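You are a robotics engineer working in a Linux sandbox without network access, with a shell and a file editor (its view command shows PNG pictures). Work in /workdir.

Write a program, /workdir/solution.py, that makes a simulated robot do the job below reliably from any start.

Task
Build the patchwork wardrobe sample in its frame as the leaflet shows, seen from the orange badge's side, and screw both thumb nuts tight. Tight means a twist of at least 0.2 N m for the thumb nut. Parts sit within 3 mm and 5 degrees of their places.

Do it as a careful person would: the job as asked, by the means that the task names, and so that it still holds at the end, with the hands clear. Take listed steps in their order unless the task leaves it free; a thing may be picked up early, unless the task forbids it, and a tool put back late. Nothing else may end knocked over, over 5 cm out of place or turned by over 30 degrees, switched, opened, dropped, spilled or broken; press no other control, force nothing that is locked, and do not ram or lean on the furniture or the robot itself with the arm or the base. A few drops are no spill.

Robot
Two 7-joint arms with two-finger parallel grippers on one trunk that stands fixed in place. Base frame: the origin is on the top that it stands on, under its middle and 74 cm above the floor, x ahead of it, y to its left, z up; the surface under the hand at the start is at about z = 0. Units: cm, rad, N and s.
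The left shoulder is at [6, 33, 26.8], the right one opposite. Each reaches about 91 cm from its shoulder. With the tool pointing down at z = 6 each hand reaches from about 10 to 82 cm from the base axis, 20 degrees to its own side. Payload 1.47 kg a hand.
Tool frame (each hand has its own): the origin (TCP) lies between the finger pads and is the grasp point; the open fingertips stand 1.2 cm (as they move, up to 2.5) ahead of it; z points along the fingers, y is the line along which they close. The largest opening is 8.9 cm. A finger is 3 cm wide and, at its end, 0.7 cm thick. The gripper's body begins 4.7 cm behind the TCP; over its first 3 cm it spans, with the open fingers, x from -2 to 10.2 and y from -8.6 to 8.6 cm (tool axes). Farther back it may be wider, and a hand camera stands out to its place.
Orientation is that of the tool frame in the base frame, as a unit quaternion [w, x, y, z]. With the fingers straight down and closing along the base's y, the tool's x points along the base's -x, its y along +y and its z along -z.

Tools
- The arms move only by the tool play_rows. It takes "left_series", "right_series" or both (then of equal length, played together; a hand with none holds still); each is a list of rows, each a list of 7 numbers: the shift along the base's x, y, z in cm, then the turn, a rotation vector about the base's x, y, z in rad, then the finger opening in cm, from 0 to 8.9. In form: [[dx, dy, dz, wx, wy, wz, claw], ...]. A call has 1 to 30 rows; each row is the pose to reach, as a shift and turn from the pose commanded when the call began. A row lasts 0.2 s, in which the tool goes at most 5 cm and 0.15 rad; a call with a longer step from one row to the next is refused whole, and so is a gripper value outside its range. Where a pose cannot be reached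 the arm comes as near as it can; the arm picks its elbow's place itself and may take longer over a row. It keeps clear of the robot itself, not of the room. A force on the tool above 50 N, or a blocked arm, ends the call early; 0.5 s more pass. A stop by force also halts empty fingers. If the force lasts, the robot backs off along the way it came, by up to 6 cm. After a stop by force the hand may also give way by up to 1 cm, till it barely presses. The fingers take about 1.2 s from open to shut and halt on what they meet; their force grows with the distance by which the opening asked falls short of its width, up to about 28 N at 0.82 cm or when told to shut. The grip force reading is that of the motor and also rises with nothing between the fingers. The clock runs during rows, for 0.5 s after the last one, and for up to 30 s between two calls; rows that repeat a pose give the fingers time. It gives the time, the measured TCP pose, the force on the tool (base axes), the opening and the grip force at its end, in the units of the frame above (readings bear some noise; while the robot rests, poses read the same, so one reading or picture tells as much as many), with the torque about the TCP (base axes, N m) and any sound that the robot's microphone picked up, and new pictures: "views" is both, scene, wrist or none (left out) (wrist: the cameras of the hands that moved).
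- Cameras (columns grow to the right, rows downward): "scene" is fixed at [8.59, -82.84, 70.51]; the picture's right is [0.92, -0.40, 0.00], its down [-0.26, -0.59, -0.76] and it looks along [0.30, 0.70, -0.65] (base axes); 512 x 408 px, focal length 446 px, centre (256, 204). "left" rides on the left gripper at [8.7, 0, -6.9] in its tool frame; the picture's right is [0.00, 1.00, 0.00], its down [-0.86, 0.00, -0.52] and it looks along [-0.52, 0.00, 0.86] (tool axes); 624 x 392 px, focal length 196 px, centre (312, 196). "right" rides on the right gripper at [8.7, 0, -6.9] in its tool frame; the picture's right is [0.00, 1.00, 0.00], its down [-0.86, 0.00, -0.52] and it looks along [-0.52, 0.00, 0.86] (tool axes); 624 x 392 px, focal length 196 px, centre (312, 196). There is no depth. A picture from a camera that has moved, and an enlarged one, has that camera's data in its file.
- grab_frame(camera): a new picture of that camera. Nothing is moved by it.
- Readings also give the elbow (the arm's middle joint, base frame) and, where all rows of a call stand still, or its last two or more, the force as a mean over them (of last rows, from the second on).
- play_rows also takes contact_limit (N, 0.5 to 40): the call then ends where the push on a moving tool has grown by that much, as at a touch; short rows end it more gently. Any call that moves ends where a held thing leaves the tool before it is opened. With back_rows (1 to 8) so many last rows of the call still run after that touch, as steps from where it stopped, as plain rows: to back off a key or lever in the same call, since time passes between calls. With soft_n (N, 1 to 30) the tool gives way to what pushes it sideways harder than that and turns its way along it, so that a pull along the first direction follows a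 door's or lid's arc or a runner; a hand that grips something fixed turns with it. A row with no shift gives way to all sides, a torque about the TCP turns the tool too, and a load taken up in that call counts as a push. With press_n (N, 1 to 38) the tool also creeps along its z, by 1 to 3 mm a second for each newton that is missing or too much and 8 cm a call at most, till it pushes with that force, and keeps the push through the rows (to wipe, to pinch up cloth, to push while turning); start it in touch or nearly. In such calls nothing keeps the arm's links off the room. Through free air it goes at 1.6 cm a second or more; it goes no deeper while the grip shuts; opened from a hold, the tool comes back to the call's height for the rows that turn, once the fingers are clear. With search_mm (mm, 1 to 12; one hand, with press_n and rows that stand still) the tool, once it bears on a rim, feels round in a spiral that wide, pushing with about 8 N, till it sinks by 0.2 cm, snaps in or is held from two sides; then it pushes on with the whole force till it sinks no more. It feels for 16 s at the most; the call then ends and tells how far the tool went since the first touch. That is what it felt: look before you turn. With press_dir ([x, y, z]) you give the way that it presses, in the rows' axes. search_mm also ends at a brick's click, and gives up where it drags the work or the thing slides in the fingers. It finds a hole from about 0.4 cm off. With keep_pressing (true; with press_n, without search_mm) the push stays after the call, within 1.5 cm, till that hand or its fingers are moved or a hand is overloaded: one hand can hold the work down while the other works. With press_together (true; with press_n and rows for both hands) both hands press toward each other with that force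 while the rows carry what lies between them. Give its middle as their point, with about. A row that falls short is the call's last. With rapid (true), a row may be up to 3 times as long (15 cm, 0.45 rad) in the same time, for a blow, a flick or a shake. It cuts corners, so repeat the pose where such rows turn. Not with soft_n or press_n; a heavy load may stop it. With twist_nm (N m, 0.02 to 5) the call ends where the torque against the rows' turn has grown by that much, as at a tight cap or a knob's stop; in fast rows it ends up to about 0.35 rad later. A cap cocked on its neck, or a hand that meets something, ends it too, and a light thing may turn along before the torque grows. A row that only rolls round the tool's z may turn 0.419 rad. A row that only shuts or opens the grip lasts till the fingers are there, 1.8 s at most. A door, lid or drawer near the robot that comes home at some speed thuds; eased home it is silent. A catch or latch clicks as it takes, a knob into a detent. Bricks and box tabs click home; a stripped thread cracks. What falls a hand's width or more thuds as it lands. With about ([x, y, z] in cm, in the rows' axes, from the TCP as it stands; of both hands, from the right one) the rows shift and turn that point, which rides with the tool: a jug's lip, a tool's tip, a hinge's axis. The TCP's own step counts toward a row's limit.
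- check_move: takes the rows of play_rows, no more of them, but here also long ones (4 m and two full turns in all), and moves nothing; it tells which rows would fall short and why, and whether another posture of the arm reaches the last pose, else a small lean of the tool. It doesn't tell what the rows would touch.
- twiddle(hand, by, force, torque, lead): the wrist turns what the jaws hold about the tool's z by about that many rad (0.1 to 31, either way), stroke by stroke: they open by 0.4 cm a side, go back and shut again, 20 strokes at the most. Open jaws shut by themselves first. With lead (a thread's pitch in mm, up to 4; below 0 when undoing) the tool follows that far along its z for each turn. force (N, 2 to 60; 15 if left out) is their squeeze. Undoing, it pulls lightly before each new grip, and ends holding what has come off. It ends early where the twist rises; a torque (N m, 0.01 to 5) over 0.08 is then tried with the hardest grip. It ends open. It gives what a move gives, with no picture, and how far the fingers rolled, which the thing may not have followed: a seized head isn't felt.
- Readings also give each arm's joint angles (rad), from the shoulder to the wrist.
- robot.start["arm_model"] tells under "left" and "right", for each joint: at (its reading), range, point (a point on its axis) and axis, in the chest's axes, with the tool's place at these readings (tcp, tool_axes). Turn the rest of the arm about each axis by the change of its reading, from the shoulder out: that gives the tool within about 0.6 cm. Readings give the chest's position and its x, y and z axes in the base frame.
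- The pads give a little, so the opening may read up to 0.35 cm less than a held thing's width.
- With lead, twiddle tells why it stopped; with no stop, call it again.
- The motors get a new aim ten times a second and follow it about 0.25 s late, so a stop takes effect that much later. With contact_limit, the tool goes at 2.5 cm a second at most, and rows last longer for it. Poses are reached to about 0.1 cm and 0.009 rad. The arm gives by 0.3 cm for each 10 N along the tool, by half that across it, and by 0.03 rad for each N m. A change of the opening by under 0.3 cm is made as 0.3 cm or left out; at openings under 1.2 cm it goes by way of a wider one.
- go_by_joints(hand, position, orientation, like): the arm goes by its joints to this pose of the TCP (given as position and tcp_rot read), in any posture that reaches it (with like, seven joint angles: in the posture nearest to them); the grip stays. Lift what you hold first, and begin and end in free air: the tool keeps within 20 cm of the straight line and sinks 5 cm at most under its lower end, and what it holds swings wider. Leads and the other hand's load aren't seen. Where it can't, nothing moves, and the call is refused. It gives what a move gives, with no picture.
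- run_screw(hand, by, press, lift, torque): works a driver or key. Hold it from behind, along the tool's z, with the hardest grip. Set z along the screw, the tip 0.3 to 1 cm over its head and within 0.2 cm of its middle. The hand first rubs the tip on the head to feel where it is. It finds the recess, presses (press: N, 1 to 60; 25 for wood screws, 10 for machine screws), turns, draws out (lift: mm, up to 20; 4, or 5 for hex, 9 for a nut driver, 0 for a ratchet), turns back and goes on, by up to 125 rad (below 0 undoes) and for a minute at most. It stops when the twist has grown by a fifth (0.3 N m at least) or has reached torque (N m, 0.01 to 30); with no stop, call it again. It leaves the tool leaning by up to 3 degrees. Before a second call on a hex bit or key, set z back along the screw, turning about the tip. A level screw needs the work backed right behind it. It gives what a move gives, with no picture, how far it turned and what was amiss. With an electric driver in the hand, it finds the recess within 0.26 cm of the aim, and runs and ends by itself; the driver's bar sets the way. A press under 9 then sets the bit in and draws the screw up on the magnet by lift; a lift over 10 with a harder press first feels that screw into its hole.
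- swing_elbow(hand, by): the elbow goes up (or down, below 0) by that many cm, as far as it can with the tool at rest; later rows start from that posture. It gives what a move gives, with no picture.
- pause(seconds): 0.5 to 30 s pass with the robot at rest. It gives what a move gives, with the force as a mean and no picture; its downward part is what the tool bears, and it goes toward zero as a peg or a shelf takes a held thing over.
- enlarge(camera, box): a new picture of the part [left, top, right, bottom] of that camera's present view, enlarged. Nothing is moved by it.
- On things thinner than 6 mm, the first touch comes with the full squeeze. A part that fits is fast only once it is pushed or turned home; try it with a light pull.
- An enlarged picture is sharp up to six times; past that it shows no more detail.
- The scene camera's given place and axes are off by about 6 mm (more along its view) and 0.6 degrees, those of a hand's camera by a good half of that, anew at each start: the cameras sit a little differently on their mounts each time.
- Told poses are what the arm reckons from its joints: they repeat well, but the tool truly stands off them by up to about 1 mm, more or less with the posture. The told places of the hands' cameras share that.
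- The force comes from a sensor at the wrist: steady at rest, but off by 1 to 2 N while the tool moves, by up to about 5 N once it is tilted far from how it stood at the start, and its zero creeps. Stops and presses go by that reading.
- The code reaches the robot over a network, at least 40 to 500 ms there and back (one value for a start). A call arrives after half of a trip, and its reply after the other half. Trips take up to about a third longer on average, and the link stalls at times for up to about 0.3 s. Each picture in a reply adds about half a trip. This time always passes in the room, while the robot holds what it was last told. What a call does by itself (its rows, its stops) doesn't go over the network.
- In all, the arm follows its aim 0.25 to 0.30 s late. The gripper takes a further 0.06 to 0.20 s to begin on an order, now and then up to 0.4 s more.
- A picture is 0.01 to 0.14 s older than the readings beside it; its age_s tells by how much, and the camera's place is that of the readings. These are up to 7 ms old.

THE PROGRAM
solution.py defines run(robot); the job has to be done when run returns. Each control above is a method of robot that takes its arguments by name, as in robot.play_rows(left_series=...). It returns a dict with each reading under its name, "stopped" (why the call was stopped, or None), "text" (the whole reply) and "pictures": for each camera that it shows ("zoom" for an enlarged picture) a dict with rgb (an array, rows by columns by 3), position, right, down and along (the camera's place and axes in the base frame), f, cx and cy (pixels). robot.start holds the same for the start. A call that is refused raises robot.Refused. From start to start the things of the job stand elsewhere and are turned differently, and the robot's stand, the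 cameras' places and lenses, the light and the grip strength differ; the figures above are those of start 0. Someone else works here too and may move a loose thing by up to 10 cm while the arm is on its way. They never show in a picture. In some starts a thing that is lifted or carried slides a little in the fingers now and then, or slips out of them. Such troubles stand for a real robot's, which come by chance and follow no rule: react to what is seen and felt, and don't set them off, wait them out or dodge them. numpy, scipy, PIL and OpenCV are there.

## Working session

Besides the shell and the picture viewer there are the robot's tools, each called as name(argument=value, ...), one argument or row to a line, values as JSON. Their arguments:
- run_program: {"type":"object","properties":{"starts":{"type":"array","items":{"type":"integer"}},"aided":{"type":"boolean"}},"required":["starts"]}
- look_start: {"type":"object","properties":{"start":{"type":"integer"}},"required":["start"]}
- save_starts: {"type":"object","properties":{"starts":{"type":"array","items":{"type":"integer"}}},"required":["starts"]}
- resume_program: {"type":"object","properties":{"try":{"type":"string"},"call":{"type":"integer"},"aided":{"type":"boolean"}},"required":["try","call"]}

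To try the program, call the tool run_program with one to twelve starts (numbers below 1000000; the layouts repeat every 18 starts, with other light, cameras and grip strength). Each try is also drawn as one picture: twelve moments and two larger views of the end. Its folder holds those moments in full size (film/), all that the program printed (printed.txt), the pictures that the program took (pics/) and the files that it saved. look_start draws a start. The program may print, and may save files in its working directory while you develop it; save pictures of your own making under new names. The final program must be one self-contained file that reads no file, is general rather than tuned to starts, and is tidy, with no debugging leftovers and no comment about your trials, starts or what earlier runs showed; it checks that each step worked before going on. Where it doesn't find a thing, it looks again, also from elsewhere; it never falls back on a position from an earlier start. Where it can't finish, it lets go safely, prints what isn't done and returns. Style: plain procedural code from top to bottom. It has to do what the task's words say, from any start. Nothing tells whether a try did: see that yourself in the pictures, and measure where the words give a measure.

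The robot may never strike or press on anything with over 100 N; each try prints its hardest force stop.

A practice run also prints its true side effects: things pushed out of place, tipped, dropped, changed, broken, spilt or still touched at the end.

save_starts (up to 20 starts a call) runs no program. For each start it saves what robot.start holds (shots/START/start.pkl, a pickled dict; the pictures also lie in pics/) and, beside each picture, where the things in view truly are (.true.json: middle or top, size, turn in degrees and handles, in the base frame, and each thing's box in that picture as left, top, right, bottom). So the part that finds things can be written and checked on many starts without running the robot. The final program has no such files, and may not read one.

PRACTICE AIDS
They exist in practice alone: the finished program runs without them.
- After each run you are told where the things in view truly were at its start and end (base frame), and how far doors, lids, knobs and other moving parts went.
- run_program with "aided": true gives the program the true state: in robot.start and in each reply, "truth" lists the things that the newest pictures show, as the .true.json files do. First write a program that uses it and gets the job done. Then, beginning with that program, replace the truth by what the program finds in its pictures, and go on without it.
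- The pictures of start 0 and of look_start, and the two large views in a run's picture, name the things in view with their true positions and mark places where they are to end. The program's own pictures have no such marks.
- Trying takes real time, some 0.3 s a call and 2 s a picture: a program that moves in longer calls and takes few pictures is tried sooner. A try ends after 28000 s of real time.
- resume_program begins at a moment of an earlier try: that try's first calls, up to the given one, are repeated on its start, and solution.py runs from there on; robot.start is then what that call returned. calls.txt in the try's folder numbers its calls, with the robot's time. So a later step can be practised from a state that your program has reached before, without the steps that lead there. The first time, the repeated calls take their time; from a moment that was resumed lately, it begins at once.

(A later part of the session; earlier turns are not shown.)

```bash
cut -c1-220 /tmp/t40.txt; cd /workdir; cat src/x_dev.py src/y_drill.py drill.sh
```

```text
0 0  [strip[  8. -19.]->[17. -0.] 5.5] [low[10. 17.]->[17. -0.] 2.3] worst 2.2 t 35
0 1  [strip[  8. -19.]->[17. -0.] 5.5] [low[10. 17.]->[17. -0.] 2.3] worst 2.2 t 35
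1 0  [strip[ 9. 21.]->[20. -2.] 3.3] [strip[  0. -16.]->[20. -2.] 2.0] [nut[18. 45.]->[20. -2.] 1.5] worst 2.4 t 42
1 1  [strip[ 9. 21.]->[20. -2.] 3.3] [strip[  0. -16.]->[20. -2.] 2.0] [nut[18. 45.]->[20. -2.] 1.5] worst 2.4 t 43
2 0  [strip[ 46. -49.]->[17. -0.] 2.2] [strip[ 10. -43.]->[17. -0.] 2.6] [strip[  8. -19.]->[17. -0.] 1.4] worst 1.9 t 34
2 1  [strip[ 46. -49.]->[14. -0.] 2.2] [strip[ 10. -43.]->[14. -0.] 2.6] [strip[  8. -19.]->[17. -0.] 1.4] worst 1.9 t 33
3 0  [low[ 17. -44.]->[11. -1.] 1.7] worst 2.8 t 24
3 1  [low[ 17. -44.]->[11. -1.] 1.7] worst 2.8 t 24
4 0  worst 2.1 t 17
4 1  worst 2.1 t 18
5 0  worst 4.5 t 16
5 1  worst 4.5 t 16
6 0  [medium[ 26. -35.]->[23. -1.] 2.2] [strip[ 10. -21.]->[23. -1.] 2.6] [nut[ 20. -49.]->[23. -1.] 1.2] worst 1.9 t 41
6 1  [medium[ 26. -35.]->[23. -1.] 2.2] [strip[ 10. -21.]->[23. -1.] 2.6] [nut[ 20. -49.]->[23. -1.] 1.2] worst 1.9 t 42
7 0  [low[18. 38.]->[17.  3.] 1.8] worst 2.5 t 30
7 1  [low[18. 38.]->[17.  3.] 1.8] worst 2.5 t 30
8 0  [low[21. 48.]->[17.  6.] 1.3] worst 2.7 t 29
8 1  [low[21. 48.]->[17.  6.] 1.3] worst 2.7 t 30
9 0  [low[20. 42.]->[44.  1.] 1.8] [strip[ 6. 12.]->[44.  1.] 5.8] [strip[  8. -12.]->[41.  1.] 1.0] [low[ 9. 25.]->[41.  1.] 1.6] [nut[  6. -18.]->[41.  1.] 1.9] worst 2.1 t 61
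9 1  [low[20. 42.]->[44.  1.] 1.8] [strip[ 6. 12.]->[44.  1.] 5.8] [strip[  8. -12.]->[41.  1.] 1.0] [low[ 9. 25.]->[41.  1.] 1.6] [nut[  6. -18.]->[41.  1.] 1.9] worst 2.1 t 61
10 0  [low[21. 46.]->[ 26. -17.] 1.3] [nut[ 21. -48.]->[17.  4.] 1.2] [nut[21. 38.]->[17.  4.] 1.3] worst 2.4 t 53
10 1  [low[21. 46.]->[ 26. -17.] 1.3] [nut[ 21. -48.]->[17.  4.] 1.2] [nut[21. 38.]->[17.  4.] 1.4] worst 2.4 t 52
11 0  [low[ 11. -48.]->[11. -4.] 1.5] [nut[ 50. -29.]->[11. -4.] 2.6] worst 2.6 t 41
11 1  [low[ 11. -48.]->[11. -4.] 1.5] [nut[ 50. -29.]->[11. -4.] 2.6] worst 2.6 t 40
12 0  [strip[10. 17.]->[17. -4.] 1.7] worst 2.2 t 26
12 1  [strip[10. 17.]->[17. -4.] 1.7] worst 2.2 t 26
13 0  [strip[24. 39.]->[26.  5.] 1.6] [strip[14. 47.]->[26.  5.] 1.6] [nut[19. 34.]->[26.  5.] 1.0] worst 1.8 t 44
13 1  [strip[24. 39.]->[23.  5.] 1.6] [strip[14. 47.]->[23.  5.] 1.6] [nut[19. 34.]->[26.  5.] 1.0] worst 1.8 t 52
14 0  [low[18. 43.]->[23. -2.] 1.8] worst 2.4 t 30
14 1  [low[18. 43.]->[23. -2.] 1.8] worst 2.4 t 32
15 0  [nut[ 50. -26.]->[23. -2.] 1.0] worst 2.5 t 35
15 1  [nut[ 50. -26.]->[23. -2.] 1.0] worst 2.5 t 31
16 0  [low[ 19. -33.]->[14.  3.] 0.9] [strip[ 22. -42.]->[14.  3.] 2.0] worst 4.1 t 31
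16 1  [low[ 19. -33.]->[14.  3.] 0.9] [strip[ 22. -42.]->[14.  3.] 2.0] worst 4.1 t 30
17 0  [strip[  6. -15.]->[20. -1.] 1.5] [nut[  8. -22.]->[20.  2.] 1.7] worst 2.1 t 52
17 1  [strip[  6. -15.]->[20. -1.] 1.5] [nut[  8. -22.]->[20.  2.] 1.7] worst 2.1 t 45

real	10m41.336s
user	20m7.183s
sys	0m1.098s
# ---- DEV harness
import pickle, copy, traceback
np.set_printoptions(suppress=True, linewidth=200)
LOG, SHOTS, TEXT, BRIEF, HOOK = [], [], [], [], []


class Counting:
    def __init__(self, r):
        self.r, self.n, self.start, self.Refused = r, 0, r.start, r.Refused

    def __getattr__(self, name):
        def call(**k):
            self.n += 1
            reply = getattr(self.r, name)(**k)
            why = reply.get("stopped") or ""
            if "limit at" in why or "blocked" in why:
                h = k.get("hand") or ("left" if "left_series" in k else "right")
                print("!HIT", [f.name for f in traceback.extract_stack()[-6:-1]][::-1], h, reply[h + "_position"], why[20:80], reply[h + "_elbow"])
            for key, p in (reply.get("pictures") or {}).items():
                p["file"] = f"{self.n:03d}_{key}"
            return reply
        return call


def _slim(x):
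    if isinstance(x, dict):
        return {k: _slim(v) for k, v in x.items() if k not in ("rgb", "pictures", "choices", "then")}
    if isinstance(x, (list, tuple)):
        return type(x)(_slim(v) for v in x)
    return x


def _state(full=False):
    return _slim({k: v for k, v in state.items() if full or k not in ("free spots", "bare", "room", "first pictures")})


_print, _run, _zoom, _get_ready = print, run, zoom_pictures, get_ready


def print(*a, end="\n"):
    line = " ".join(str(x) for x in a)
    TEXT.append(f"[{robot.n}] " + line + end)
    if line != "Mishap: injected" and line.startswith(("Mishap", "left", "Trace", "Not done", "Done", "The ", "!")) or line.startswith("SURVEY missing [("):
        BRIEF.append(f"[{robot.n}] " + line[:1100 if line.startswith("Trace") else 170 if line.startswith("!HIT") else 100])


def zoom_pictures(*a, **k):
    pictures = _zoom(*a, **k)
    SHOTS.append((_slim(pictures), {"reply": _slim(state["reply"])}))
    return pictures


def _logged(f, tag=None, full=False):
    def g(*a):
        entry = dict(tag=tag or f.__name__, args=_slim(a), call=robot.n, state=_state(full))
        if f.__name__ in ("find_parts", "places_to_look", "best_fit"):
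            entry["pictures"] = entry["args"][2 * (f.__name__ == "places_to_look")]
        n = len(SHOTS)
        try:
            return f(*a)
        finally:
            if not full:
                entry["shots"] = SHOTS[n:]
            LOG.append(entry)
    g.__name__ = f.__name__
    return g


measure_part, measure_held, measure_frame, is_seated, hand_over, best_fit = map(_logged, (measure_part, measure_held, measure_frame, is_seated, hand_over, best_fit))
find_parts, places_to_look = _logged(find_parts, None, True), _logged(places_to_look, None, True)
do_one, find_lost, set_aside = (_logged(f, "step", True) for f in (do_one, find_lost, set_aside))


def get_ready():
    if robot.start["time"] < 1:
        return _get_ready()
    saved = pickle.load(open("/workdir/resume.pkl", "rb"))
    state.update({"tries": 0, "missed": []}, **saved["state"])
    robot.n = saved["call"]
    for hook in HOOK:
        hook()


def run(r):
    try:
        _run(Counting(r))
    except SystemExit:
        pass
    except Exception:
        print("Trace", traceback.format_exc()[-1000:])
    open("dev.txt", "w").write("".join(TEXT))
    _print("\n".join(BRIEF if len(BRIEF) < 60 else BRIEF[:52] + ["..."] + BRIEF[-6:]))
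    LOG.sort(key=lambda e: e["call"])
    pickle.dump(LOG, open("log.pkl", "wb"))
# ---- DEV drill: injected drops
RNG, _as_rows, _play, _set_in, _pick_up, FIRED, ARMED, COUNT = None, as_rows, play, set_in, pick_up, [], [], Counter()
MODE = "MODE_X"
LEAFLET, TIMES = {"stile": (LEAFLET[:1], 2), "rail": ([LEAFLET[6]], 4), "nut": ([LEAFLET[7][:1], LEAFLET[7][1:]], 4),
                  "bars": (LEAFLET[:5], 1), "big": ([LEAFLET[0], LEAFLET[6], LEAFLET[7]], 1)}[MODE][0] + [], \
                 {"stile": 2, "rail": 4, "nut": 4, "bars": 1, "big": 1}[MODE]
ALL = [s for steps in [[("stile", "metal", 1), ("stile", "metal", -1)],
           [("tall", "dark", 1), ("medium", "red", 0), ("medium", "white", -1)], STRIPS,
           [("medium", "brown", 1), ("tall", "white", 0), ("low", "brown", -1)], STRIPS,
           [("low", "white", 1), ("low", "dark", 0), ("tall", "red", -1)],
           [("rail", "metal", 0)], [("nut", "black", 1), ("nut", "black", -1)]] for s in steps]


def steps_left():
    left = list(ALL)
    for step in state["done"]:
        left.remove(step)
    return left


def _due(plan):
    return COUNT[len(state["done"])] < TIMES and not (MODE == "bars" and plan["step"][0] == "stile")


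def as_rows(hand, poses):
    rows = _as_rows(hand, poses)
    if ARMED and "play" in [f.name for f in traceback.extract_stack()] and state["held"] and len(rows) > 4:
        ARMED.clear(); COUNT[len(state["done"])] += 1; state["tries"] = 0; state["failed"] = []; state["trying"] = None
        k = int(RNG.integers(1, len(rows) - 2)); rows = rows[:k + 3]
        for row in rows[k:]: row[6] = state["held"]["width"] + 1.5
        FIRED.append(f"!INJECT {state['held']['part']['kind']} {poses[k][0].round()}")
    return rows


def play(hand, poses, **options):
    for first in range(0, len(poses), 30):
        stopped = _play(hand, poses[first:first + 30], **options)
        if FIRED: print(FIRED.pop()); raise Trouble("injected")
        if stopped: return stopped


def pick_up(plan):
    global RNG
    RNG = RNG or np.random.default_rng(int(robot.start["pictures"]["scene"]["rgb"].sum()))
    ARMED[:] = [1] * (plan["then"].__name__ == "set_in" and _due(plan) and RNG.random() < 0.3)
    _pick_up(plan)


def set_in(plan):
    if _due(plan):
        ARMED[:] = [1]
        carry(before_seat(plan, plan["seat"])[0])
    elif MODE in ("rail", "nut"):
        print("left: drill done"); raise SystemExit
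    _set_in(plan)
#!/bin/bash
cd /workdir; sed "s/MODE_X/$1/" src/y_drill.py | cat src/x_dev.py - > /tmp/dev.py; ./build.sh /tmp/dev.py
```

```bash
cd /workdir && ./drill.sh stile
```

```text
(no output)
```

run_program(
  starts=[220,230,231,232,233,235,237,239],
)

```text
start 220: the program ran to its end; ended at 1997 s after 1103 calls; force stops 0; side effects: none; picture: runs/054_start220/film.png
truly, at the start (base frame, cm): grooved stile middle [33.6, 34.6, 10.6], turned -102.0 degrees; grooved stile middle [47.9, -48.9, 10.6], turned -91.0 degrees; tall panel middle [44.2, 23.9, 4.0], turned -91.0 degrees; trim strip middle [24.0, 4.6, 0.6], turned 170.0 degrees; medium panel middle [35.0, -33.8, 2.8], turned -96.0 degrees; trim strip middle [23.9, -15.1, 0.6], turned -107.0 degrees; low panel middle [32.9, -59.7, 1.4], turned -150.0 degrees; medium panel middle [39.4, 24.0, 2.8], turned -91.0 degrees; tall panel middle [44.6, -34.8, 4.0], turned -96.0 degrees; trim strip middle [28.8, -4.5, 0.6], turned -96.0 degrees; low panel middle [25.3, 43.5, 1.4], turned 24.0 degrees; medium panel middle [34.6, 24.1, 2.8], turned -91.0 degrees; trim strip middle [18.9, 18.4, 0.6], turned -65.0 degrees; low panel middle [52.8, 21.3, 1.4], turned -93.0 degrees; trim strip middle [21.8, -35.0, 0.6], turned -131.0 degrees; tall panel middle [39.8, -34.3, 4.0], turned -96.0 degrees
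truly, at the end (base frame, cm): grooved stile middle [40.5, -0.1, 11.6], turned 90.0 degrees; grooved stile middle [40.5, -11.9, 11.6], turned -90.0 degrees; tall panel middle [44.1, 24.0, 4.0], turned -91.0 degrees; trim strip middle [24.0, 4.6, 0.6], turned 170.0 degrees; medium panel middle [35.0, -33.8, 2.8], turned -96.0 degrees; trim strip middle [23.9, -15.1, 0.6], turned -107.0 degrees; low panel middle [32.9, -59.7, 1.4], turned -150.0 degrees; medium panel middle [39.4, 24.2, 2.8], turned -92.0 degrees; trim strip middle [17.7, -16.7, 0.6], turned 103.0 degrees; tall panel middle [44.6, -34.8, 4.0], turned -96.0 degrees; trim strip middle [28.8, -4.5, 0.6], turned -96.0 degrees; low panel middle [25.3, 43.5, 1.4], turned 24.0 degrees; medium panel middle [34.6, 24.2, 2.8], turned -91.0 degrees; trim strip middle [18.9, 18.4, 0.6], turned -65.0 degrees; low panel middle [52.8, 21.3, 1.4], turned -93.0 degrees; trim strip middle [21.8, -35.0, 0.6], turned -131.0 degrees
[110] !INJECT stile [ 48. -49.  34.]
[182] ! SEARCH stile [ 47.8 -48.9  10.2] [0. 0. 1.] 0.81 0.0 0.21
[193] !INJECT stile [ 48. -49.  24.]
[266] ! SEARCH stile [ 56.9 -52.9   1. ] [-1. -0. -0.] 0.67 0.0 0.48
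[279] ! SEARCH stile [ 47.8 -48.9  10.2] [0. 0. 1.] 0.8 0.0 0.18
[324] !INJECT stile [36. 27. 46.]
[397] ! SEARCH stile [37.1 24.3  1.6] [-1. -0.  0.] 0.8 0.0 0
[398] ! DRAG stile left 0.0 [37.1 24.3  5. ] [0.1 4.  0. ] 15.4 True []
[404] !  pulled [37.29 28.2   4.91] [0.3, -1.8, 2.8] None
[473] ! SEARCH stile [37.3 27.8  1.6] [1. 0. 0.] 0.86 0.0 0
[476] ! DRAG stile left 0.0 [37.3 27.8  5. ] [-0.1 -4.   0. ] 17.1 True []
[482] !  pulled [37.2  23.79  4.93] [-0.5, 2.8, 6.5] None
[553] ! SEARCH stile [37.2 24.3  1.6] [-1. -0.  0.] 0.81 0.0 0
[555] ! DRAG stile right 0.0 [37.2 24.3  5. ] [0.1 4.  0. ] 16.4 True []
[562] !  pulled [37.19 28.22  4.92] [-0.1, -2.1, 4.4] None
[632] ! SEARCH stile [37.3 28.   1.6] [ 1. -0.  0.] 0.87 0.0 0
[634] ! DRAG stile right 0.0 [37.3 28.   5. ] [-0.1 -4.   0. ] 17.2 True []
[641] !  pulled [37.08 24.21  4.89] [-0.5, 2.4, 4.6] None
[711] ! SEARCH stile [37.2 24.3  1.6] [1. 0. 0.] 0.85 0.0 0
[713] ! DRAG stile right 0.0 [37.2 24.3  5. ] [0.1 4.  0. ] 16.6 True []
[720] !  pulled [37.14 28.32  4.93] [-0.2, -2.1, 4.8] None
[790] ! SEARCH stile [37.3 28.1  1.6] [-1. -0.  0.] 0.85 0.0 0
[791] ! DRAG stile left 0.0 [37.9 36.1  5. ] [0.1 4.  0. ] 17.5 True []
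[797] !  pulled [38.01 40.03  4.37] [0.0, -2.7, 5.5] None
[868] ! SEARCH stile [37.6 31.9  1.5] [1.   0.   0.06] 0.85 0.0 0
[871] ! DRAG stile left 0.0 [38.2 39.9  4.4] [0.2 8.  0. ] -0.1 True []
[877] !  pulled [38.55 47.8   4.31] [0.2, -3.4, 6.7] None
[946] ! SEARCH stile [38.1 39.8  1. ] [-1.  0.  0.] 0.89 0.0 0
[949] !PLAN ('stile', 'metal', 1) left [37.6 30.5  1. ] 0.9 hand_over 1698.6
[964] ! OVER stile [-0.13 -0.03 -0.26] [ 0.   -0.01 -0.01] [0.62 0.49 0.45 0.39 0.51]
[973] !INJECT stile [29. -3. 46.]
[1061] ! SEARCH stile [15.9  2.6  1.1] [-0. -1.  0.] 0.91 0.0 0
[1064] !PLAN ('stile', 'metal', 1) right [8.  7.5 1.1] 0.8 hand_over 1915.6
[1079] ! OVER stile [0.1  0.19 0.02] [-0.01 -0.01 -0.02] [0.59 0.26 0.34 0.31 0.37]
[1103] Not done: dark tall (left), red medium (middle), white medium (right), brass strip (left), brass str

start 230: the program ran to its end; ended at 1261 s after 658 calls; force stops 0; side effects: pd stile0 was dropped, not set down; pd stile1 was dropped, not set down; picture: runs/054_start230/film.png
truly, at the start (base frame, cm): grooved stile middle [42.4, 41.0, 10.6], turned -97.0 degrees; grooved stile middle [40.4, -47.8, 10.6], turned -101.0 degrees; tall panel middle [42.8, 29.0, 4.0], turned -87.0 degrees; trim strip middle [23.9, 15.0, 0.6], turned -80.0 degrees; medium panel middle [22.7, -31.8, 2.8], turned -89.0 degrees; trim strip middle [18.4, 1.7, 0.6], turned 52.0 degrees; low panel middle [44.5, -34.1, 1.4], turned 41.0 degrees; medium panel middle [38.0, 28.7, 2.8], turned -87.0 degrees; tall panel middle [32.3, -31.6, 4.0], turned -89.0 degrees; trim strip middle [52.3, -2.4, 0.6], turned 90.0 degrees; low panel middle [30.4, 46.5, 1.4], turned 176.0 degrees; medium panel middle [33.2, 28.5, 2.8], turned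 -87.0 degrees; trim strip middle [14.4, 12.3, 0.6], turned -40.0 degrees; low panel middle [17.8, 43.0, 1.4], turned 89.0 degrees; trim strip middle [9.9, -7.9, 0.6], turned -163.0 degrees; tall panel middle [27.5, -31.7, 4.0], turned -89.0 degrees
truly, at the end (base frame, cm): grooved stile middle [40.5, -6.9, 11.6], turned 90.0 degrees; grooved stile middle [40.5, 5.0, 11.6], turned -90.0 degrees; tall panel middle [42.8, 29.0, 4.0], turned -88.0 degrees; trim strip middle [22.6, 17.6, 0.6], turned -90.0 degrees; medium panel middle [22.7, -31.8, 2.8], turned -89.0 degrees; trim strip middle [17.4, 2.5, 0.5], turned 55.0 degrees; low panel middle [44.5, -34.1, 1.4], turned 41.0 degrees; medium panel middle [38.0, 28.7, 2.8], turned -87.0 degrees; trim strip middle [14.5, -22.3, 0.6], turned 24.0 degrees; tall panel middle [32.3, -31.6, 4.0], turned -89.0 degrees; trim strip middle [52.3, -2.4, 0.6], turned 90.0 degrees; low panel middle [30.4, 46.5, 1.4], turned 176.0 degrees; medium panel middle [33.2, 28.5, 2.8], turned -87.0 degrees; trim strip middle [14.4, 12.3, 0.6], turned -40.0 degrees; low panel middle [17.8, 43.0, 1.4], turned 89.0 degrees; trim strip middle [9.9, -7.9, 0.6], turned -163.0 degrees
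[121] !INJECT stile [ 40. -48.  40.]
[194] ! SEARCH stile [ 48.3 -41.5   1. ] [ 0.  1. -0.] 0.91 0.0 0
[207] !INJECT stile [35. 10. 46.]
[267] !GONE strip [18.  2.  1.]
[280] ! SEARCH stile [19.9  5.5  2. ] [ 1.   -0.03  0.  ] 0.83 0.0 0
[281] !PLAN ('stile', 'metal', 1) right [ 52.6 -33.3   1. ] 0.5 hand_over 467.1
[296] ! OVER stile [ 0.07  0.06 -0.36] [-0.    0.   -0.01] [0.52 0.28 0.26 0.35 0.25]
[320] !PLAN ('stile', 'metal', -1) right [11.5  1.6  2. ] 1.1 hand_over 586.5
[335] ! OVER stile [-0.01 -0.08 -0.33] [-0. -0. -0.] [0.49 0.47 0.43 0.43 0.35]
[343] !INJECT stile [30. -7. 46.]
[419] ! SEARCH stile [ 43.6 -13.3   4.3] [ 0.23  0.91 -0.34] 0.83 0.0 0
[420] !PLAN ('stile', 'metal', -1) right [50.6 -8.2  1.2] 2.0 hand_over 755.2
[429] Mishap: the stile did not come up: the arm fell short
[436] Mishap: the way down to the table is blocked
[516] ! SEARCH stile [22.9 -5.2  1. ] [-0.  1. -0.] 0.95 0.0 0
[520] !PLAN ('stile', 'metal', -1) left [ 22.9 -14.5   1. ] 0.5 hand_over 982.6
[534] ! OVER stile [-0.22  0.18 -0.46] [-0.   -0.03  0.03] [0.43 0.24 0.27 0.26 0.34]
[542] !INJECT stile [35. -3. 44.]
[616] ! SEARCH stile [29.9 13.1  2.4] [-0.98 -0.01  0.2 ] 0.82 0.1 0
[619] !PLAN ('stile', 'metal', -1) right [38.6 15.7  4.3] 1.7 hand_over 1174.8
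[635] ! OVER stile [-0.28 -0.01  0.52] [-0.   -0.   -0.02] [0.6  0.49 0.52 0.4  0.51]
[658] Not done: dark tall (left), red medium (middle), white medium (right), brass strip (left), brass str

start 231: the program ran to its end; ended at 1306 s after 802 calls; force stops 0; side effects: pd stile0 was dropped, not set down; pd stile1 was dropped, not set down; picture: runs/054_start231/film.png
truly, at the start (base frame, cm): grooved stile middle [37.4, 57.6, 10.6], turned -121.0 degrees; grooved stile middle [48.4, -18.0, 10.6], turned -115.0 degrees; tall panel middle [44.9, 44.6, 4.0], turned -89.0 degrees; trim strip middle [19.4, 20.4, 0.6], turned 35.0 degrees; medium panel middle [30.2, -14.0, 2.8], turned -88.0 degrees; trim strip middle [22.3, 11.8, 0.6], turned -9.0 degrees; medium panel middle [40.1, 44.5, 2.8], turned -89.0 degrees; tall panel middle [39.8, -13.6, 4.0], turned -88.0 degrees; trim strip middle [25.0, 32.2, 0.6], turned -89.0 degrees; low panel middle [56.0, 45.7, 1.4], turned -95.0 degrees; medium panel middle [35.3, 44.4, 2.8], turned -89.0 degrees; low panel middle [54.1, 33.2, 1.4], turned -74.0 degrees; trim strip middle [52.7, 9.2, 0.6], turned -53.0 degrees; tall panel middle [35.0, -13.8, 4.0], turned -88.0 degrees; top rail middle [31.6, 13.3, 0.7], turned -90.0 degrees; thumb nut middle [17.5, 27.1, 0.9], turned 78.0 degrees
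truly, at the end (base frame, cm): grooved stile middle [40.5, 19.9, 11.6], turned 90.0 degrees; grooved stile middle [40.5, 8.0, 11.6], turned 90.0 degrees; tall panel middle [44.9, 44.6, 4.0], turned -89.0 degrees; trim strip middle [17.0, 20.8, 0.6], turned 56.0 degrees; trim strip middle [22.3, 11.8, 0.6], turned -9.0 degrees; low panel middle [15.5, -23.2, 1.4], turned -33.0 degrees; medium panel middle [40.1, 44.5, 2.8], turned -89.0 degrees; trim strip middle [16.2, 2.9, 0.6], turned 13.0 degrees; tall panel middle [39.9, -13.5, 4.0], turned -86.0 degrees; trim strip middle [28.6, 31.5, 0.6], turned -94.0 degrees; low panel middle [56.0, 45.7, 1.4], turned -95.0 degrees; medium panel middle [35.3, 44.4, 2.8], turned -89.0 degrees; low panel middle [54.1, 33.2, 1.4], turned -74.0 degrees; top rail middle [31.6, 13.3, 0.7], turned -90.0 degrees; thumb nut middle [17.5, 27.1, 0.9], turned 78.0 degrees; thumb nut middle [50.2, -25.9, 0.9], turned -111.0 degrees
[115] !INJECT stile [43. 31. 46.]
[178] !GONE strip [53.  9.  1.]
[190] ! SEARCH stile [55.  16.2  0.9] [-1.  0. -0.] 0.9 0.0 0
[208] !INJECT stile [ 46. -11.  46.]
[279] ! SEARCH stile [50.2  0.7  0.9] [ 1. -0. -0.] 0.94 0.0 0
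[280] !PLAN ('stile', 'metal', 1) left [56.9  7.1  0.9] 0.3 hand_over 409.1
[295] ! OVER stile [-0.08 -0.04 -0.1 ] [-0.01 -0.01 -0.02] [0.53 0.42 0.49 0.42 0.41]
[319] !PLAN ('stile', 'metal', -1) left [50.9 10.   0.9] 0.6 hand_over 519.6
[337] ! OVER stile [-0.1   0.14 -0.31] [-0.   -0.02  0.  ] [0.51 0.47 0.4  0.45 0.4 ]
[345] !INJECT stile [30.  8. 46.]
[419] ! SEARCH stile [22.5 29.4  1. ] [ 0. -1.  0.] 0.96 0.0 0
[423] !PLAN ('stile', 'metal', -1) right [23.5 38.7  1. ] 7.5 lay_down 715.3
[431] Mishap: the fingers did not get down to the stile
[491] !GONE strip [20. 21.  1.]
[519] ! DRAG stile left 0.0 [22.1 29.6  4.8] [ 2.1 -2.1  0. ] -2.3 True ['strip']
[526] !  pulled [26.59 25.47  4.64] [-0.6, -0.7, 3.7] None
[527] !  pulled [24.68 27.34  4.59] [2.2, -3.6, 6.1] None
[602] ! SEARCH stile [24.8 27.6  1. ] [-0.  1.  0.] 0.9 0.0 0
[664] !PLAN ('stile', 'metal', -1) right [25.5 36.9  1. ] 1.7 hand_over 1053.9
[679] ! OVER stile [-0.03 -0.46  0.27] [ 0.01  0.01 -0.  ] [0.42 0.22 0.22 0.19 0.18]
[687] !INJECT stile [38.  5. 46.]
[760] ! SEARCH stile [35.2 -7.   2.5] [ 1.   -0.05  0.02] 0.81 0.0 0
[761] !PLAN ('stile', 'metal', -1) right [ 37.  -16.1   2.6] 5.4 hand_over 1200.5
[778] ! OVER stile [ 0.05 -0.01  0.05] [-0.    0.    0.08] [0.6  0.54 0.46 0.35 0.43]
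[802] Not done: dark tall (left), red medium (middle), white medium (right), brass strip (left), brass str

start 232: the program ran to its end; ended at 3006 s after 1249 calls; force stops 0; side effects: none; picture: runs/054_start232/film.png
truly, at the start (base frame, cm): grooved stile middle [40.5, 16.8, 10.6], turned -83.0 degrees; grooved stile middle [36.4, -71.6, 10.6], turned -71.0 degrees; tall panel middle [43.5, 3.0, 4.0], turned -92.0 degrees; trim strip middle [12.3, -19.3, 0.6], turned 75.0 degrees; medium panel middle [31.4, -59.6, 2.8], turned -79.0 degrees; trim strip middle [13.7, -3.6, 0.6], turned 23.0 degrees; low panel middle [57.7, -32.3, 1.4], turned -179.0 degrees; medium panel middle [38.7, 3.2, 2.8], turned -92.0 degrees; trim strip middle [9.6, -58.0, 0.6], turned -110.0 degrees; tall panel middle [40.8, -57.7, 4.0], turned -79.0 degrees; trim strip middle [50.7, 5.8, 0.6], turned -110.0 degrees; low panel middle [35.0, 25.1, 1.4], turned 9.0 degrees; medium panel middle [33.9, 3.3, 2.8], turned -92.0 degrees; trim strip middle [27.6, -15.2, 0.6], turned -92.0 degrees; low panel middle [19.3, -33.1, 1.4], turned 87.0 degrees; trim strip middle [21.8, -42.5, 0.6], turned 166.0 degrees
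truly, at the end (base frame, cm): grooved stile middle [40.5, -20.0, 11.6], turned -90.0 degrees; grooved stile middle [40.5, -31.9, 11.6], turned -90.0 degrees; tall panel middle [43.5, 3.0, 4.0], turned -92.0 degrees; trim strip middle [12.3, -19.3, 0.6], turned 75.0 degrees; medium panel middle [31.4, -59.6, 2.8], turned -78.0 degrees; trim strip middle [13.7, -3.6, 0.6], turned 23.0 degrees; low panel middle [57.7, -32.3, 1.4], turned -179.0 degrees; medium panel middle [38.7, 3.2, 2.8], turned -92.0 degrees; trim strip middle [9.6, -58.0, 0.6], turned -110.0 degrees; tall panel middle [40.8, -57.7, 4.0], turned -79.0 degrees; trim strip middle [50.7, 5.8, 0.6], turned -110.0 degrees; low panel middle [35.0, 25.1, 1.4], turned 9.0 degrees; medium panel middle [33.9, 3.3, 2.8], turned -92.0 degrees; trim strip middle [27.6, -15.2, 0.6], turned -92.0 degrees; low panel middle [19.3, -33.1, 1.4], turned 87.0 degrees; trim strip middle [21.8, -42.5, 0.6], turned 166.0 degrees
.] 0.25 0.42 0.5
[502] !PLAN ('stile', 'metal', -1) left [17.3 12.4  1. ] 2.0 hand_over 1015.7
[518] ! OVER stile [-0.01 -0.06  0.1 ] [ 0.    0.01 -0.07] [0.65 0.53 0.52 0.57 0.43]
[526] !INJECT stile [ 35. -25.  46.]
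[605] ! SEARCH stile [ 25.6 -22.1   2. ] [ 0.01 -1.   -0.09] 0.67 0.0 0
[620] ! SEARCH stile [43.4  1.1  1.6] [ 1. -0. -0.] 0.42 0.32 0.48
[634] ! SEARCH stile [ 38.1 -71.3   6.3] [-0.15 -0.28  0.95] 0.29 0.0 0.29
[638] !PLAN ('stile', 'metal', -1) left [ 16.3 -22.5   1.1] 1.5 hand_over 1353.8
[653] ! OVER stile [-0.06  0.57 -0.18] [-0.  0.  0.] [0.45 0.23 0.29 0.31 0.18]
[661] !INJECT stile [ 36. -22.  46.]
[735] ! SEARCH stile [ 35.4 -23.2  10.1] [ 0. -0.  1.] 0.44 0.02 0
[752] ! SEARCH stile [43.3  1.1  0.9] [ 1.  0. -0.] 0.42 0.35 0.48
[766] ! SEARCH stile [ 36.1 -71.9   6.8] [ 0.29 -0.23  0.93] 0.22 0.0 0.19
[780] ! SEARCH stile [43.3  9.1  0.9] [ 1.  0. -0.] 0.23 0.25 0.48
[794] ! SEARCH stile [ 35.4 -24.1  10.1] [-0.  0.  1.] 0.42 0.0 0.0
[807] ! SEARCH stile [ 38.1 -71.3   7.4] [ 0.29 -0.04  0.96] 0.22 0.01 0.29
[820] ! SEARCH stile [ 39.6 -62.9   2.3] [-1. -0.  0.] 0.26 0.2 0.49
[834] ! SEARCH stile [42.1 15.7  9. ] [ 0.05 -0.4   0.92] 0.2 0.05 0.19
[847] ! SEARCH stile [43.5 -0.4  1. ] [-1. -0. -0.] 0.42 0.56 0.49
[847] The stile was not found again.
[847] Mishap: no part for the next step is at hand
[921] Mishap: the stile is not in the fingers
[993] ! SEARCH stile [43.6  5.7  7.8] [-0.69 -0.08  0.72] 0.27 0.28 0.49
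[1006] ! SEARCH stile [ 36.1 -71.9   6.8] [-0.29  0.23  0.93] 0.21 0.0 0.2
[1020] ! SEARCH stile [42.9 14.4 10.1] [ 0.01 -0.    1.  ] 0.23 0.0 0.36
[1034] ! SEARCH stile [41.6 15.8  9.1] [0.02 0.38 0.93] 0.2 0.07 0.16
[1047] ! SEARCH stile [42.  16.8  9.8] [ 0.28 -0.06 -0.96] 0.22 0.0 0.33
[1060] ! SEARCH stile [ 40.5 -20.   10.9] [-0.  0.  1.] 0.71 1.0 0.5
[1074] ! SEARCH stile [ 35.2 -23.6   9.3] [ 0. -0. -1.] 0.46 0.0 0
[1089] ! SEARCH stile [43.5  3.6  2.4] [ 1. -0. -0.] 0.41 0.35 0.49
[1103] ! SEARCH stile [43.4  1.8  2.4] [-0.  1.  0.] 0.36 0.46 0.49
[1105] !PLAN ('stile', 'metal', -1) right [ 35.2 -23.6  -0. ] 0.9 lay_down 2663.6
[1193] ! SEARCH stile [14.6  2.8  9.4] [0. 0. 1.] 0.69 0.0 0
[1208] ! SEARCH stile [43.3  1.1  0.9] [ 1.  0. -0.] 0.44 0.42 0.49
[1222] ! SEARCH stile [ 38.2 -71.1   6.9] [-0.12 -0.28  0.95] 0.24 0.0 0.32
[1224] !PLAN ('stile', 'metal', -1) right [14.6  2.8 18.7] 1.0 set_in 2927.6
[1249] Not done: dark tall (left), red medium (middle), white medium (right), brass strip (left), brass str

start 233: the program ran to its end; ended at 1288 s after 757 calls; force stops 0; side effects: pd stile1 was dropped, not set down; pd stile0 was dropped, not set down; picture: runs/054_start233/film.png
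truly, at the start (base frame, cm): grooved stile middle [35.4, 53.7, 10.6], turned -62.0 degrees; grooved stile middle [41.2, -31.8, 10.6], turned -128.0 degrees; tall panel middle [38.3, 38.8, 4.0], turned -96.0 degrees; trim strip middle [18.5, 29.0, 0.6], turned 180.0 degrees; medium panel middle [31.0, -18.8, 2.8], turned -98.0 degrees; low panel middle [26.2, -18.2, 2.0], turned -98.0 degrees; medium panel middle [33.6, 39.4, 2.8], turned -96.0 degrees; trim strip middle [12.6, -8.7, 0.6], turned 179.0 degrees; tall panel middle [40.5, -20.1, 4.0], turned -98.0 degrees; trim strip middle [12.2, 11.6, 0.6], turned -34.0 degrees; low panel middle [21.4, 17.4, 1.4], turned -75.0 degrees; medium panel middle [28.8, 39.9, 2.8], turned -96.0 degrees; trim strip middle [56.2, 4.9, 0.6], turned 16.0 degrees; low panel middle [50.3, 36.1, 1.4], turned -134.0 degrees; trim strip middle [50.0, 14.6, 0.6], turned 108.0 degrees; tall panel middle [35.7, -19.5, 4.0], turned -98.0 degrees
truly, at the end (base frame, cm): grooved stile middle [35.5, 3.0, 11.6], turned 90.0 degrees; grooved stile middle [35.5, 14.9, 11.6], turned -90.0 degrees; tall panel middle [38.2, 38.0, 4.0], turned -96.0 degrees; medium panel middle [31.0, -18.8, 2.8], turned -98.0 degrees; trim strip middle [6.1, -15.1, 0.6], turned 31.0 degrees; low panel middle [26.2, -18.2, 2.0], turned -98.0 degrees; medium panel middle [33.6, 39.4, 2.8], turned -96.0 degrees; trim strip middle [12.6, -8.7, 0.6], turned 179.0 degrees; tall panel middle [40.5, -20.1, 4.0], turned -98.0 degrees; trim strip middle [12.2, 11.6, 0.6], turned -34.0 degrees; low panel middle [22.3, 17.9, 0.5], turned -64.0 degrees; medium panel middle [28.8, 39.9, 2.8], turned -96.0 degrees; trim strip middle [56.2, 4.9, 0.6], turned 16.0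 degrees; low panel middle [50.3, 36.1, 1.4], turned -134.0 degrees; trim strip middle [50.0, 14.6, 0.6], turned 108.0 degrees; tall panel middle [35.7, -19.5, 4.0], turned -98.0 degrees
[111] !INJECT stile [37. 50. 46.]
[185] ! SEARCH stile [43.5 41.8  1. ] [-0. -1.  0.] 0.95 0.0 0
[205] !INJECT stile [ 41. -26.  46.]
[277] ! SEARCH stile [ 45.4 -14.8   1. ] [-0.  1. -0.] 0.93 0.0 0
[280] !PLAN ('stile', 'metal', 1) left [44.9 32.6  1. ] 4.0 lay_down 431.9
[380] ! SEARCH stile [13.9  2.   1. ] [-0. -1. -0.] 0.79 0.0 0
[383] !PLAN ('stile', 'metal', 1) right [47.8 -5.8  1. ] 5.6 hand_over 623.4
[397] ! OVER stile [-0.13 -0.04 -0.26] [ 0.01 -0.   -0.02] [0.52 0.19 0.32 0.27 0.4 ]
[421] !PLAN ('stile', 'metal', -1) right [7.3 8.6 1. ] 0.4 hand_over 694.7
[436] ! OVER stile [-0.    0.02 -0.19] [0.01 0.   0.  ] [0.55 0.22 0.36 0.33 0.33]
[444] !INJECT stile [35.  3. 46.]
[515] ! SEARCH stile [20.9  3.7  1.7] [-0.06 -1.   -0.08] 0.87 0.0 0
[516] !PLAN ('stile', 'metal', -1) right [13.  -1.1  1. ] 0.4 hand_over 835.6
[531] ! OVER stile [ 0.05 -0.17  0.07] [ 0.01 -0.   -0.01] [0.65 0.32 0.25 0.25 0.31]
[539] !INJECT stile [25.  3. 46.]
[623] ! SEARCH stile [20.1 14.1  1. ] [ 1. -0. -0.] 0.94 0.0 0
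[624] !PLAN ('stile', 'metal', -1) left [17.3 23.   1. ] 7.6 lay_down 1029.2
[718] ! SEARCH stile [59.  20.1  1. ] [-1.  0. -0.] 0.92 0.0 0
[719] !PLAN ('stile', 'metal', -1) left [59.1 10.8  1. ] 0.3 hand_over 1184.6
[734] ! OVER stile [-0.12 -0.06  0.06] [ 0.   -0.01  0.01] [0.6  0.53 0.55 0.4  0.43]
[757] Not done: dark tall (left), red medium (middle), white medium (right), brass strip (left), brass str

start 235: the program ran to its end; ended at 2310 s after 1192 calls; force stops 0; side effects: none; picture: runs/054_start235/film.png
truly, at the start (base frame, cm): grooved stile middle [42.0, 41.2, 10.6], turned -85.0 degrees; grooved stile middle [23.4, -45.0, 10.6], turned -89.0 degrees; tall panel middle [33.8, 26.3, 4.0], turned -98.0 degrees; medium panel middle [21.2, -34.1, 2.8], turned -96.0 degrees; trim strip middle [8.8, 20.9, 0.6], turned -103.0 degrees; low panel middle [36.1, -42.2, 1.4], turned 89.0 degrees; medium panel middle [29.1, 27.0, 2.8], turned -98.0 degrees; trim strip middle [0.7, -16.5, 0.6], turned 7.0 degrees; tall panel middle [30.8, -35.1, 4.0], turned -96.0 degrees; trim strip middle [12.9, 4.5, 0.6], turned 114.0 degrees; low panel middle [18.7, 17.6, 1.4], turned 170.0 degrees; medium panel middle [24.3, 27.6, 2.8], turned -98.0 degrees; trim strip middle [21.3, -16.5, 0.6], turned 64.0 degrees; low panel middle [25.9, 53.4, 1.4], turned 43.0 degrees; trim strip middle [46.3, -9.1, 0.6], turned 67.0 degrees; tall panel middle [26.0, -34.6, 4.0], turned -96.0 degrees
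truly, at the end (base frame, cm): grooved stile middle [35.5, 4.9, 11.6], turned -90.0 degrees; grooved stile middle [35.5, -6.9, 11.6], turned -90.0 degrees; tall panel middle [33.8, 26.3, 4.0], turned -98.0 degrees; medium panel middle [21.2, -34.1, 2.8], turned -96.0 degrees; low panel middle [36.1, -42.2, 1.4], turned 89.0 degrees; medium panel middle [29.2, 27.7, 2.8], turned -97.0 degrees; trim strip middle [0.7, -16.5, 0.6], turned 7.0 degrees; tall panel middle [30.8, -35.1, 4.0], turned -96.0 degrees; trim strip middle [12.9, 4.5, 0.6], turned 114.0 degrees; low panel middle [13.6, 16.4, 1.4], turned 144.0 degrees; medium panel middle [24.3, 27.7, 2.8], turned -98.0 degrees; trim strip middle [21.3, -16.5, 0.6], turned 64.0 degrees; low panel middle [25.9, 53.4, 1.4], turned 43.0 degrees; trim strip middle [46.3, -9.1, 0.6], turned 67.0 degrees; tall panel middle [26.0, -34.6, 4.0], turned -96.0 degrees; top rail middle [24.1, -2.4, 0.7], turned -74.0 degrees
.02 -0.   -0.02] [0.4  0.29 0.29 0.35 0.28]
[317] Mishap: the stile is not seen clearly in the other hand
[398] ! SEARCH stile [53.2  0.9  1. ] [ 0. -1. -0.] 0.95 0.0 0
[401] !PLAN ('stile', 'metal', 1) right [43.9  0.9  1. ] 0.4 hand_over 673.4
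[417] ! OVER stile [ 0.07  0.03 -0.31] [ 0.01 -0.   -0.03] [0.62 0.28 0.23 0.23 0.25]
[425] !INJECT stile [31.  3. 46.]
[513] ! SEARCH stile [29.  12.4  1.2] [ 1.   -0.    0.05] 0.71 0.0 0
[515] ! DRAG stile right 0.0 [29.  12.3  4.7] [-2.1 -2.1  0. ] -3.5 True ['rail', 'low']
[522] !  pulled [25.03  8.4   3.7 ] [1.8, 0.6, 4.5] None
[523] !  pulled [26.87 10.41  3.69] [-2.1, -3.4, 7.4] None
[595] ! SEARCH stile [29.4 10.1  1. ] [1. 0. 0.] 0.64 0.0 0
[609] ! SEARCH stile [42.1 41.3  8.3] [-0.28 -0.28  0.92] 0.26 0.0 0.32
[622] ! SEARCH stile [ 25.9 -43.4   9.5] [-0.18  0.19  0.96] 0.28 0.12 0.35
[679] ! DRAG stile left 0.0 [29.4 10.1  4.4] [-5.7 -5.7  0. ] -5.0 True ['rail']
[685] !  pulled [21.77  2.15  3.73] [2.2, 3.3, 8.5] None
[686] !  pulled [23.75  3.99  3.72] [-2.0, -2.6, 6.9] None
[744] !GONE low [18. 18.  3.]
[757] ! SEARCH stile [26.4 -4.8  0.7] [-0.92  0.4   0.  ] 0.37 0.0 0
[769] ! SEARCH stile [42.  40.8  6.6] [0.24 0.28 0.93] 0.27 0.0 0.29
[784] ! SEARCH stile [ 25.3 -44.4   6.8] [-0.24  0.18  0.95] 0.31 0.14 0.12
[798] ! SEARCH stile [26.3 -5.8  0.8] [ 1.  0. -0.] 0.4 0.0 0
[808] ! SEARCH stile [ 27.5 -12.1   0. ] [-1.   -0.06  0.  ] 0.44 0.0 0
[820] ! SEARCH stile [27.5  8.1  1. ] [-1.  0. -0.] 0.86 0.0 0
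[881] !PLAN ('stile', 'metal', 1) right [26.  17.3  1. ] 9.7 hand_over 1685.7
[896] ! OVER stile [-0.05  0.02 -0.02] [-0.   -0.   -0.05] [0.6  0.48 0.53 0.54 0.52]
[904] !INJECT stile [35.  2. 45.]
[976] ! SEARCH stile [29.  11.7  0.9] [ 1. -0. -0.] 0.88 0.0 0
[979] ! DRAG stile right 0.0 [29.  11.7  4.4] [-4.6 -1.9  0. ] -5.2 True ['rail']
[985] !  pulled [22.01  8.86  4.29] [3.1, -0.7, 9.6] None
[986] !  pulled [24.38  9.9   4.3 ] [-1.8, -0.9, 5.5] None
[1058] ! SEARCH stile [ 27.5 -13.2   0.3] [-1.  -0.1 -0. ] 0.45 0.0 0
[1070] ! SEARCH stile [44.1 41.5  8.3] [0.18 0.27 0.95] 0.26 0.0 0.29
[1083] ! SEARCH stile [ 25.3 -43.9   6.8] [ 0.2  -0.2   0.96] 0.27 0.06 0.19
[1093] ! SEARCH stile [25.2 10.6  1. ] [ 1. -0. -0.] 0.94 0.0 0
[1153] !PLAN ('stile', 'metal', 1) left [22.5 19.5  1. ] 4.5 hand_over 2233.8
[1168] ! OVER stile [-0.06 -0.03 -0.21] [-0.   -0.02  0.04] [0.55 0.54 0.52 0.49 0.48]
[1192] Not done: dark tall (left), red medium (middle), white medium (right), brass strip (left), brass str

start 237: the program ran to its end; ended at 917 s after 554 calls; force stops 0; side effects: pd stile1 was dropped, not set down; picture: runs/054_start237/film.png
truly, at the start (base frame, cm): grooved stile middle [41.4, 34.9, 10.6], turned -104.0 degrees; grooved stile middle [38.8, -53.3, 10.6], turned -57.0 degrees; tall panel middle [43.9, 23.1, 4.0], turned -90.0 degrees; trim strip middle [14.1, 10.3, 0.6], turned -74.0 degrees; medium panel middle [21.8, -34.1, 2.8], turned -95.0 degrees; trim strip middle [23.7, -6.8, 0.6], turned -46.0 degrees; low panel middle [17.5, -44.5, 1.4], turned -6.0 degrees; medium panel middle [39.1, 23.1, 2.8], turned -90.0 degrees; trim strip middle [11.4, -15.6, 0.6], turned -21.0 degrees; tall panel middle [31.4, -35.0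, 4.0], turned -95.0 degrees; low panel middle [27.3, 38.3, 1.4], turned 71.0 degrees; medium panel middle [34.3, 23.1, 2.8], turned -90.0 degrees; trim strip middle [20.5, 11.1, 0.6], turned 87.0 degrees; low panel middle [24.7, 23.0, 2.0], turned -90.0 degrees; trim strip middle [52.4, -3.7, 0.6], turned -26.0 degrees; tall panel middle [26.6, -34.5, 4.0], turned -95.0 degrees
truly, at the end (base frame, cm): grooved stile middle [40.5, 0.0, 11.6], turned -90.0 degrees; grooved stile middle [40.5, -11.9, 11.6], turned -90.0 degrees; tall panel middle [43.9, 23.1, 4.0], turned -90.0 degrees; trim strip middle [14.1, 10.3, 0.6], turned -74.0 degrees; medium panel middle [21.8, -34.1, 2.8], turned -95.0 degrees; trim strip middle [23.7, -6.8, 0.6], turned -46.0 degrees; low panel middle [17.5, -44.5, 1.4], turned -6.0 degrees; medium panel middle [39.1, 23.1, 2.8], turned -90.0 degrees; trim strip middle [10.8, -15.4, 0.6], turned -19.0 degrees; tall panel middle [31.4, -35.0, 4.0], turned -95.0 degrees; trim strip middle [16.9, -2.4, 0.6], turned -90.0 degrees; low panel middle [27.3, 38.3, 1.4], turned 71.0 degrees; medium panel middle [34.3, 23.1, 2.8], turned -90.0 degrees; trim strip middle [20.5, 11.1, 0.6], turned 87.0 degrees; low panel middle [24.7, 23.0, 2.0], turned -90.0 degrees; trim strip middle [52.4, -3.7, 0.6], turned -26.0 degrees
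[118] !INJECT stile [ 43. -44.  46.]
[191] ! SEARCH stile [ 48.5 -32.8   0.9] [ 1. -0. -0.] 0.9 0.0 0
[204] !INJECT stile [41. 35. 22.]
[276] ! SEARCH stile [41.2 34.8 10.2] [-0. -0.  1.] 0.83 0.0 0.04
[309] !PLAN ('stile', 'metal', -1) right [ 50.2 -23.6   0.9] 0.5 hand_over 480.5
[323] ! OVER stile [-0.09 -0.06 -0.25] [-0.   -0.01 -0.  ] [0.6  0.54 0.46 0.43 0.4 ]
[331] !INJECT stile [32. -9. 46.]
[405] ! SEARCH stile [ 31.3 -23.1   2.8] [0.97 0.09 0.24] 0.79 0.0 0
[408] !PLAN ('stile', 'metal', -1) left [ 39.7 -19.8   5.1] 1.6 hand_over 659.5
[424] ! OVER stile [-0.12 -0.04  0.01] [-0.   -0.    0.07] [0.68 0.57 0.46 0.52 0.48]
[432] !INJECT stile [ 30. -12.  46.]
[502] ! SEARCH stile [ 13.9 -20.2   1. ] [ 1. -0.  0.] 0.89 0.0 0
[513] !PLAN ('stile', 'metal', -1) left [  5.1 -23.1   1. ] 8.6 hand_over 839.3
[530] ! OVER stile [-0.06 -0.   -0.31] [ 0.   -0.   -0.03] [0.57 0.43 0.5  0.39 0.48]
[554] Not done: dark tall (left), red medium (middle), white medium (right), brass strip (left), brass str

start 239: the program ran to its end; ended at 1427 s after 627 calls; force stops 0; side effects: none; picture: runs/054_start239/film.png
truly, at the start (base frame, cm): grooved stile middle [50.1, 27.6, 10.6], turned -124.0 degrees; grooved stile middle [33.7, -61.9, 10.6], turned -86.0 degrees; tall panel middle [48.7, 16.3, 4.0], turned -85.0 degrees; trim strip middle [14.8, -3.0, 0.6], turned 164.0 degrees; medium panel middle [34.5, -49.0, 2.8], turned -92.0 degrees; trim strip middle [16.4, -16.1, 0.6], turned -147.0 degrees; low panel middle [17.0, -28.4, 1.4], turned -93.0 degrees; medium panel middle [43.9, 15.9, 2.8], turned -85.0 degrees; trim strip middle [24.7, -31.1, 0.6], turned -99.0 degrees; tall panel middle [44.1, -49.4, 4.0], turned -92.0 degrees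; low panel middle [60.1, -8.4, 1.4], turned -71.0 degrees; medium panel middle [39.1, 15.5, 2.8], turned -85.0 degrees; trim strip middle [26.9, -18.4, 0.6], turned -91.0 degrees; low panel middle [13.3, 14.9, 1.4], turned 109.0 degrees; trim strip middle [52.4, -29.9, 0.6], turned -108.0 degrees; tall panel middle [39.3, -49.2, 4.0], turned -92.0 degrees
truly, at the end (base frame, cm): grooved stile middle [40.5, -10.1, 11.6], turned -90.0 degrees; grooved stile middle [40.5, -21.9, 11.6], turned 90.0 degrees; tall panel middle [48.7, 16.3, 4.0], turned -85.0 degrees; trim strip middle [14.8, -3.0, 0.6], turned 164.0 degrees; medium panel middle [34.4, -49.1, 2.8], turned -93.0 degrees; trim strip middle [15.3, -15.1, 0.6], turned -130.0 degrees; low panel middle [17.0, -28.4, 1.4], turned -93.0 degrees; medium panel middle [43.9, 15.9, 2.8], turned -85.0 degrees; trim strip middle [24.7, -31.1, 0.6], turned -99.0 degrees; tall panel middle [44.0, -49.4, 4.0], turned -92.0 degrees; trim strip middle [21.4, 3.3, 0.6], turned 161.0 degrees; low panel middle [60.1, -8.4, 1.4], turned -71.0 degrees; medium panel middle [39.1, 15.5, 2.8], turned -85.0 degrees; trim strip middle [17.5, -21.3, 0.6], turned -13.0 degrees; low panel middle [13.3, 14.9, 1.4], turned 109.0 degrees; trim strip middle [52.4, -29.9, 0.6], turned -108.0 degrees
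[107] !INJECT stile [ 34. -62.  22.]
[179] ! SEARCH stile [ 33.7 -61.8  10.2] [-0.  0.  1.] 0.75 0.0 0
[191] !INJECT stile [ 38. -52.  46.]
[266] ! SEARCH stile [ 25.7 -49.9   2.2] [-0.07 -0.99 -0.12] 0.89 0.0 0
[302] !PLAN ('stile', 'metal', -1) right [ 17.6 -54.4   1.1] 3.4 hand_over 550.2
[317] ! OVER stile [-0.12  0.95 -0.01] [-0.07 -0.02 -0.  ] [0.36 0.25 0.62 0.21 0.26]
[325] !INJECT stile [ 28. -15.  46.]
[387] !GONE strip [ 27. -18.   1.]
[387] !GONE strip [ 16. -16.   1.]
[408] ! SEARCH stile [ 27.4 -14.3   2.1] [-0.02  0.99  0.13] 0.74 0.0 0
[411] !PLAN ('stile', 'metal', -1) left [ 36.4 -12.2   3.3] 0.7 hand_over 787.7
[427] ! OVER stile [-0.09  0.16 -0.29] [ 0.   -0.01 -0.03] [0.56 0.18 0.22 0.16 0.22]
[435] !INJECT stile [ 34. -11.  46.]
[507] ! SEARCH stile [ 33.9 -11.3   9.4] [ 0. -0.  1.] 0.7 0.0 0.26
[520] ! SEARCH stile [ 35.7 -60.1  10.7] [ 0.33 -0.01  0.94] 0.28 0.0 0.37
[534] ! SEARCH stile [48.2 18.6  1. ] [ 1. -0. -0.] 0.33 0.36 0.49
[547] ! SEARCH stile [ 33.9 -11.3  10.1] [0. 0. 1.] 0.68 0.0 0.25
[560] ! SEARCH stile [ 35.3 -61.    8.1] [-0.08 -0.32  0.94] 0.27 0.0 0.15
[574] ! SEARCH stile [47.1 18.5  1.6] [ 1.  0. -0.] 0.24 0.23 0.47
[587] ! SEARCH stile [48.8 19.3  2.3] [1. 0. 0.] 0.38 0.35 0.49
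[600] ! SEARCH stile [48.6 17.8  1.6] [ 1.  0. -0.] 0.41 0.44 0.49
[603] !PLAN ('stile', 'metal', -1) right [ 33.9 -11.3  18.7] 0.9 set_in 1374.7
[627] Not done: dark tall (left), red medium (middle), white medium (right), brass strip (left), brass str
```

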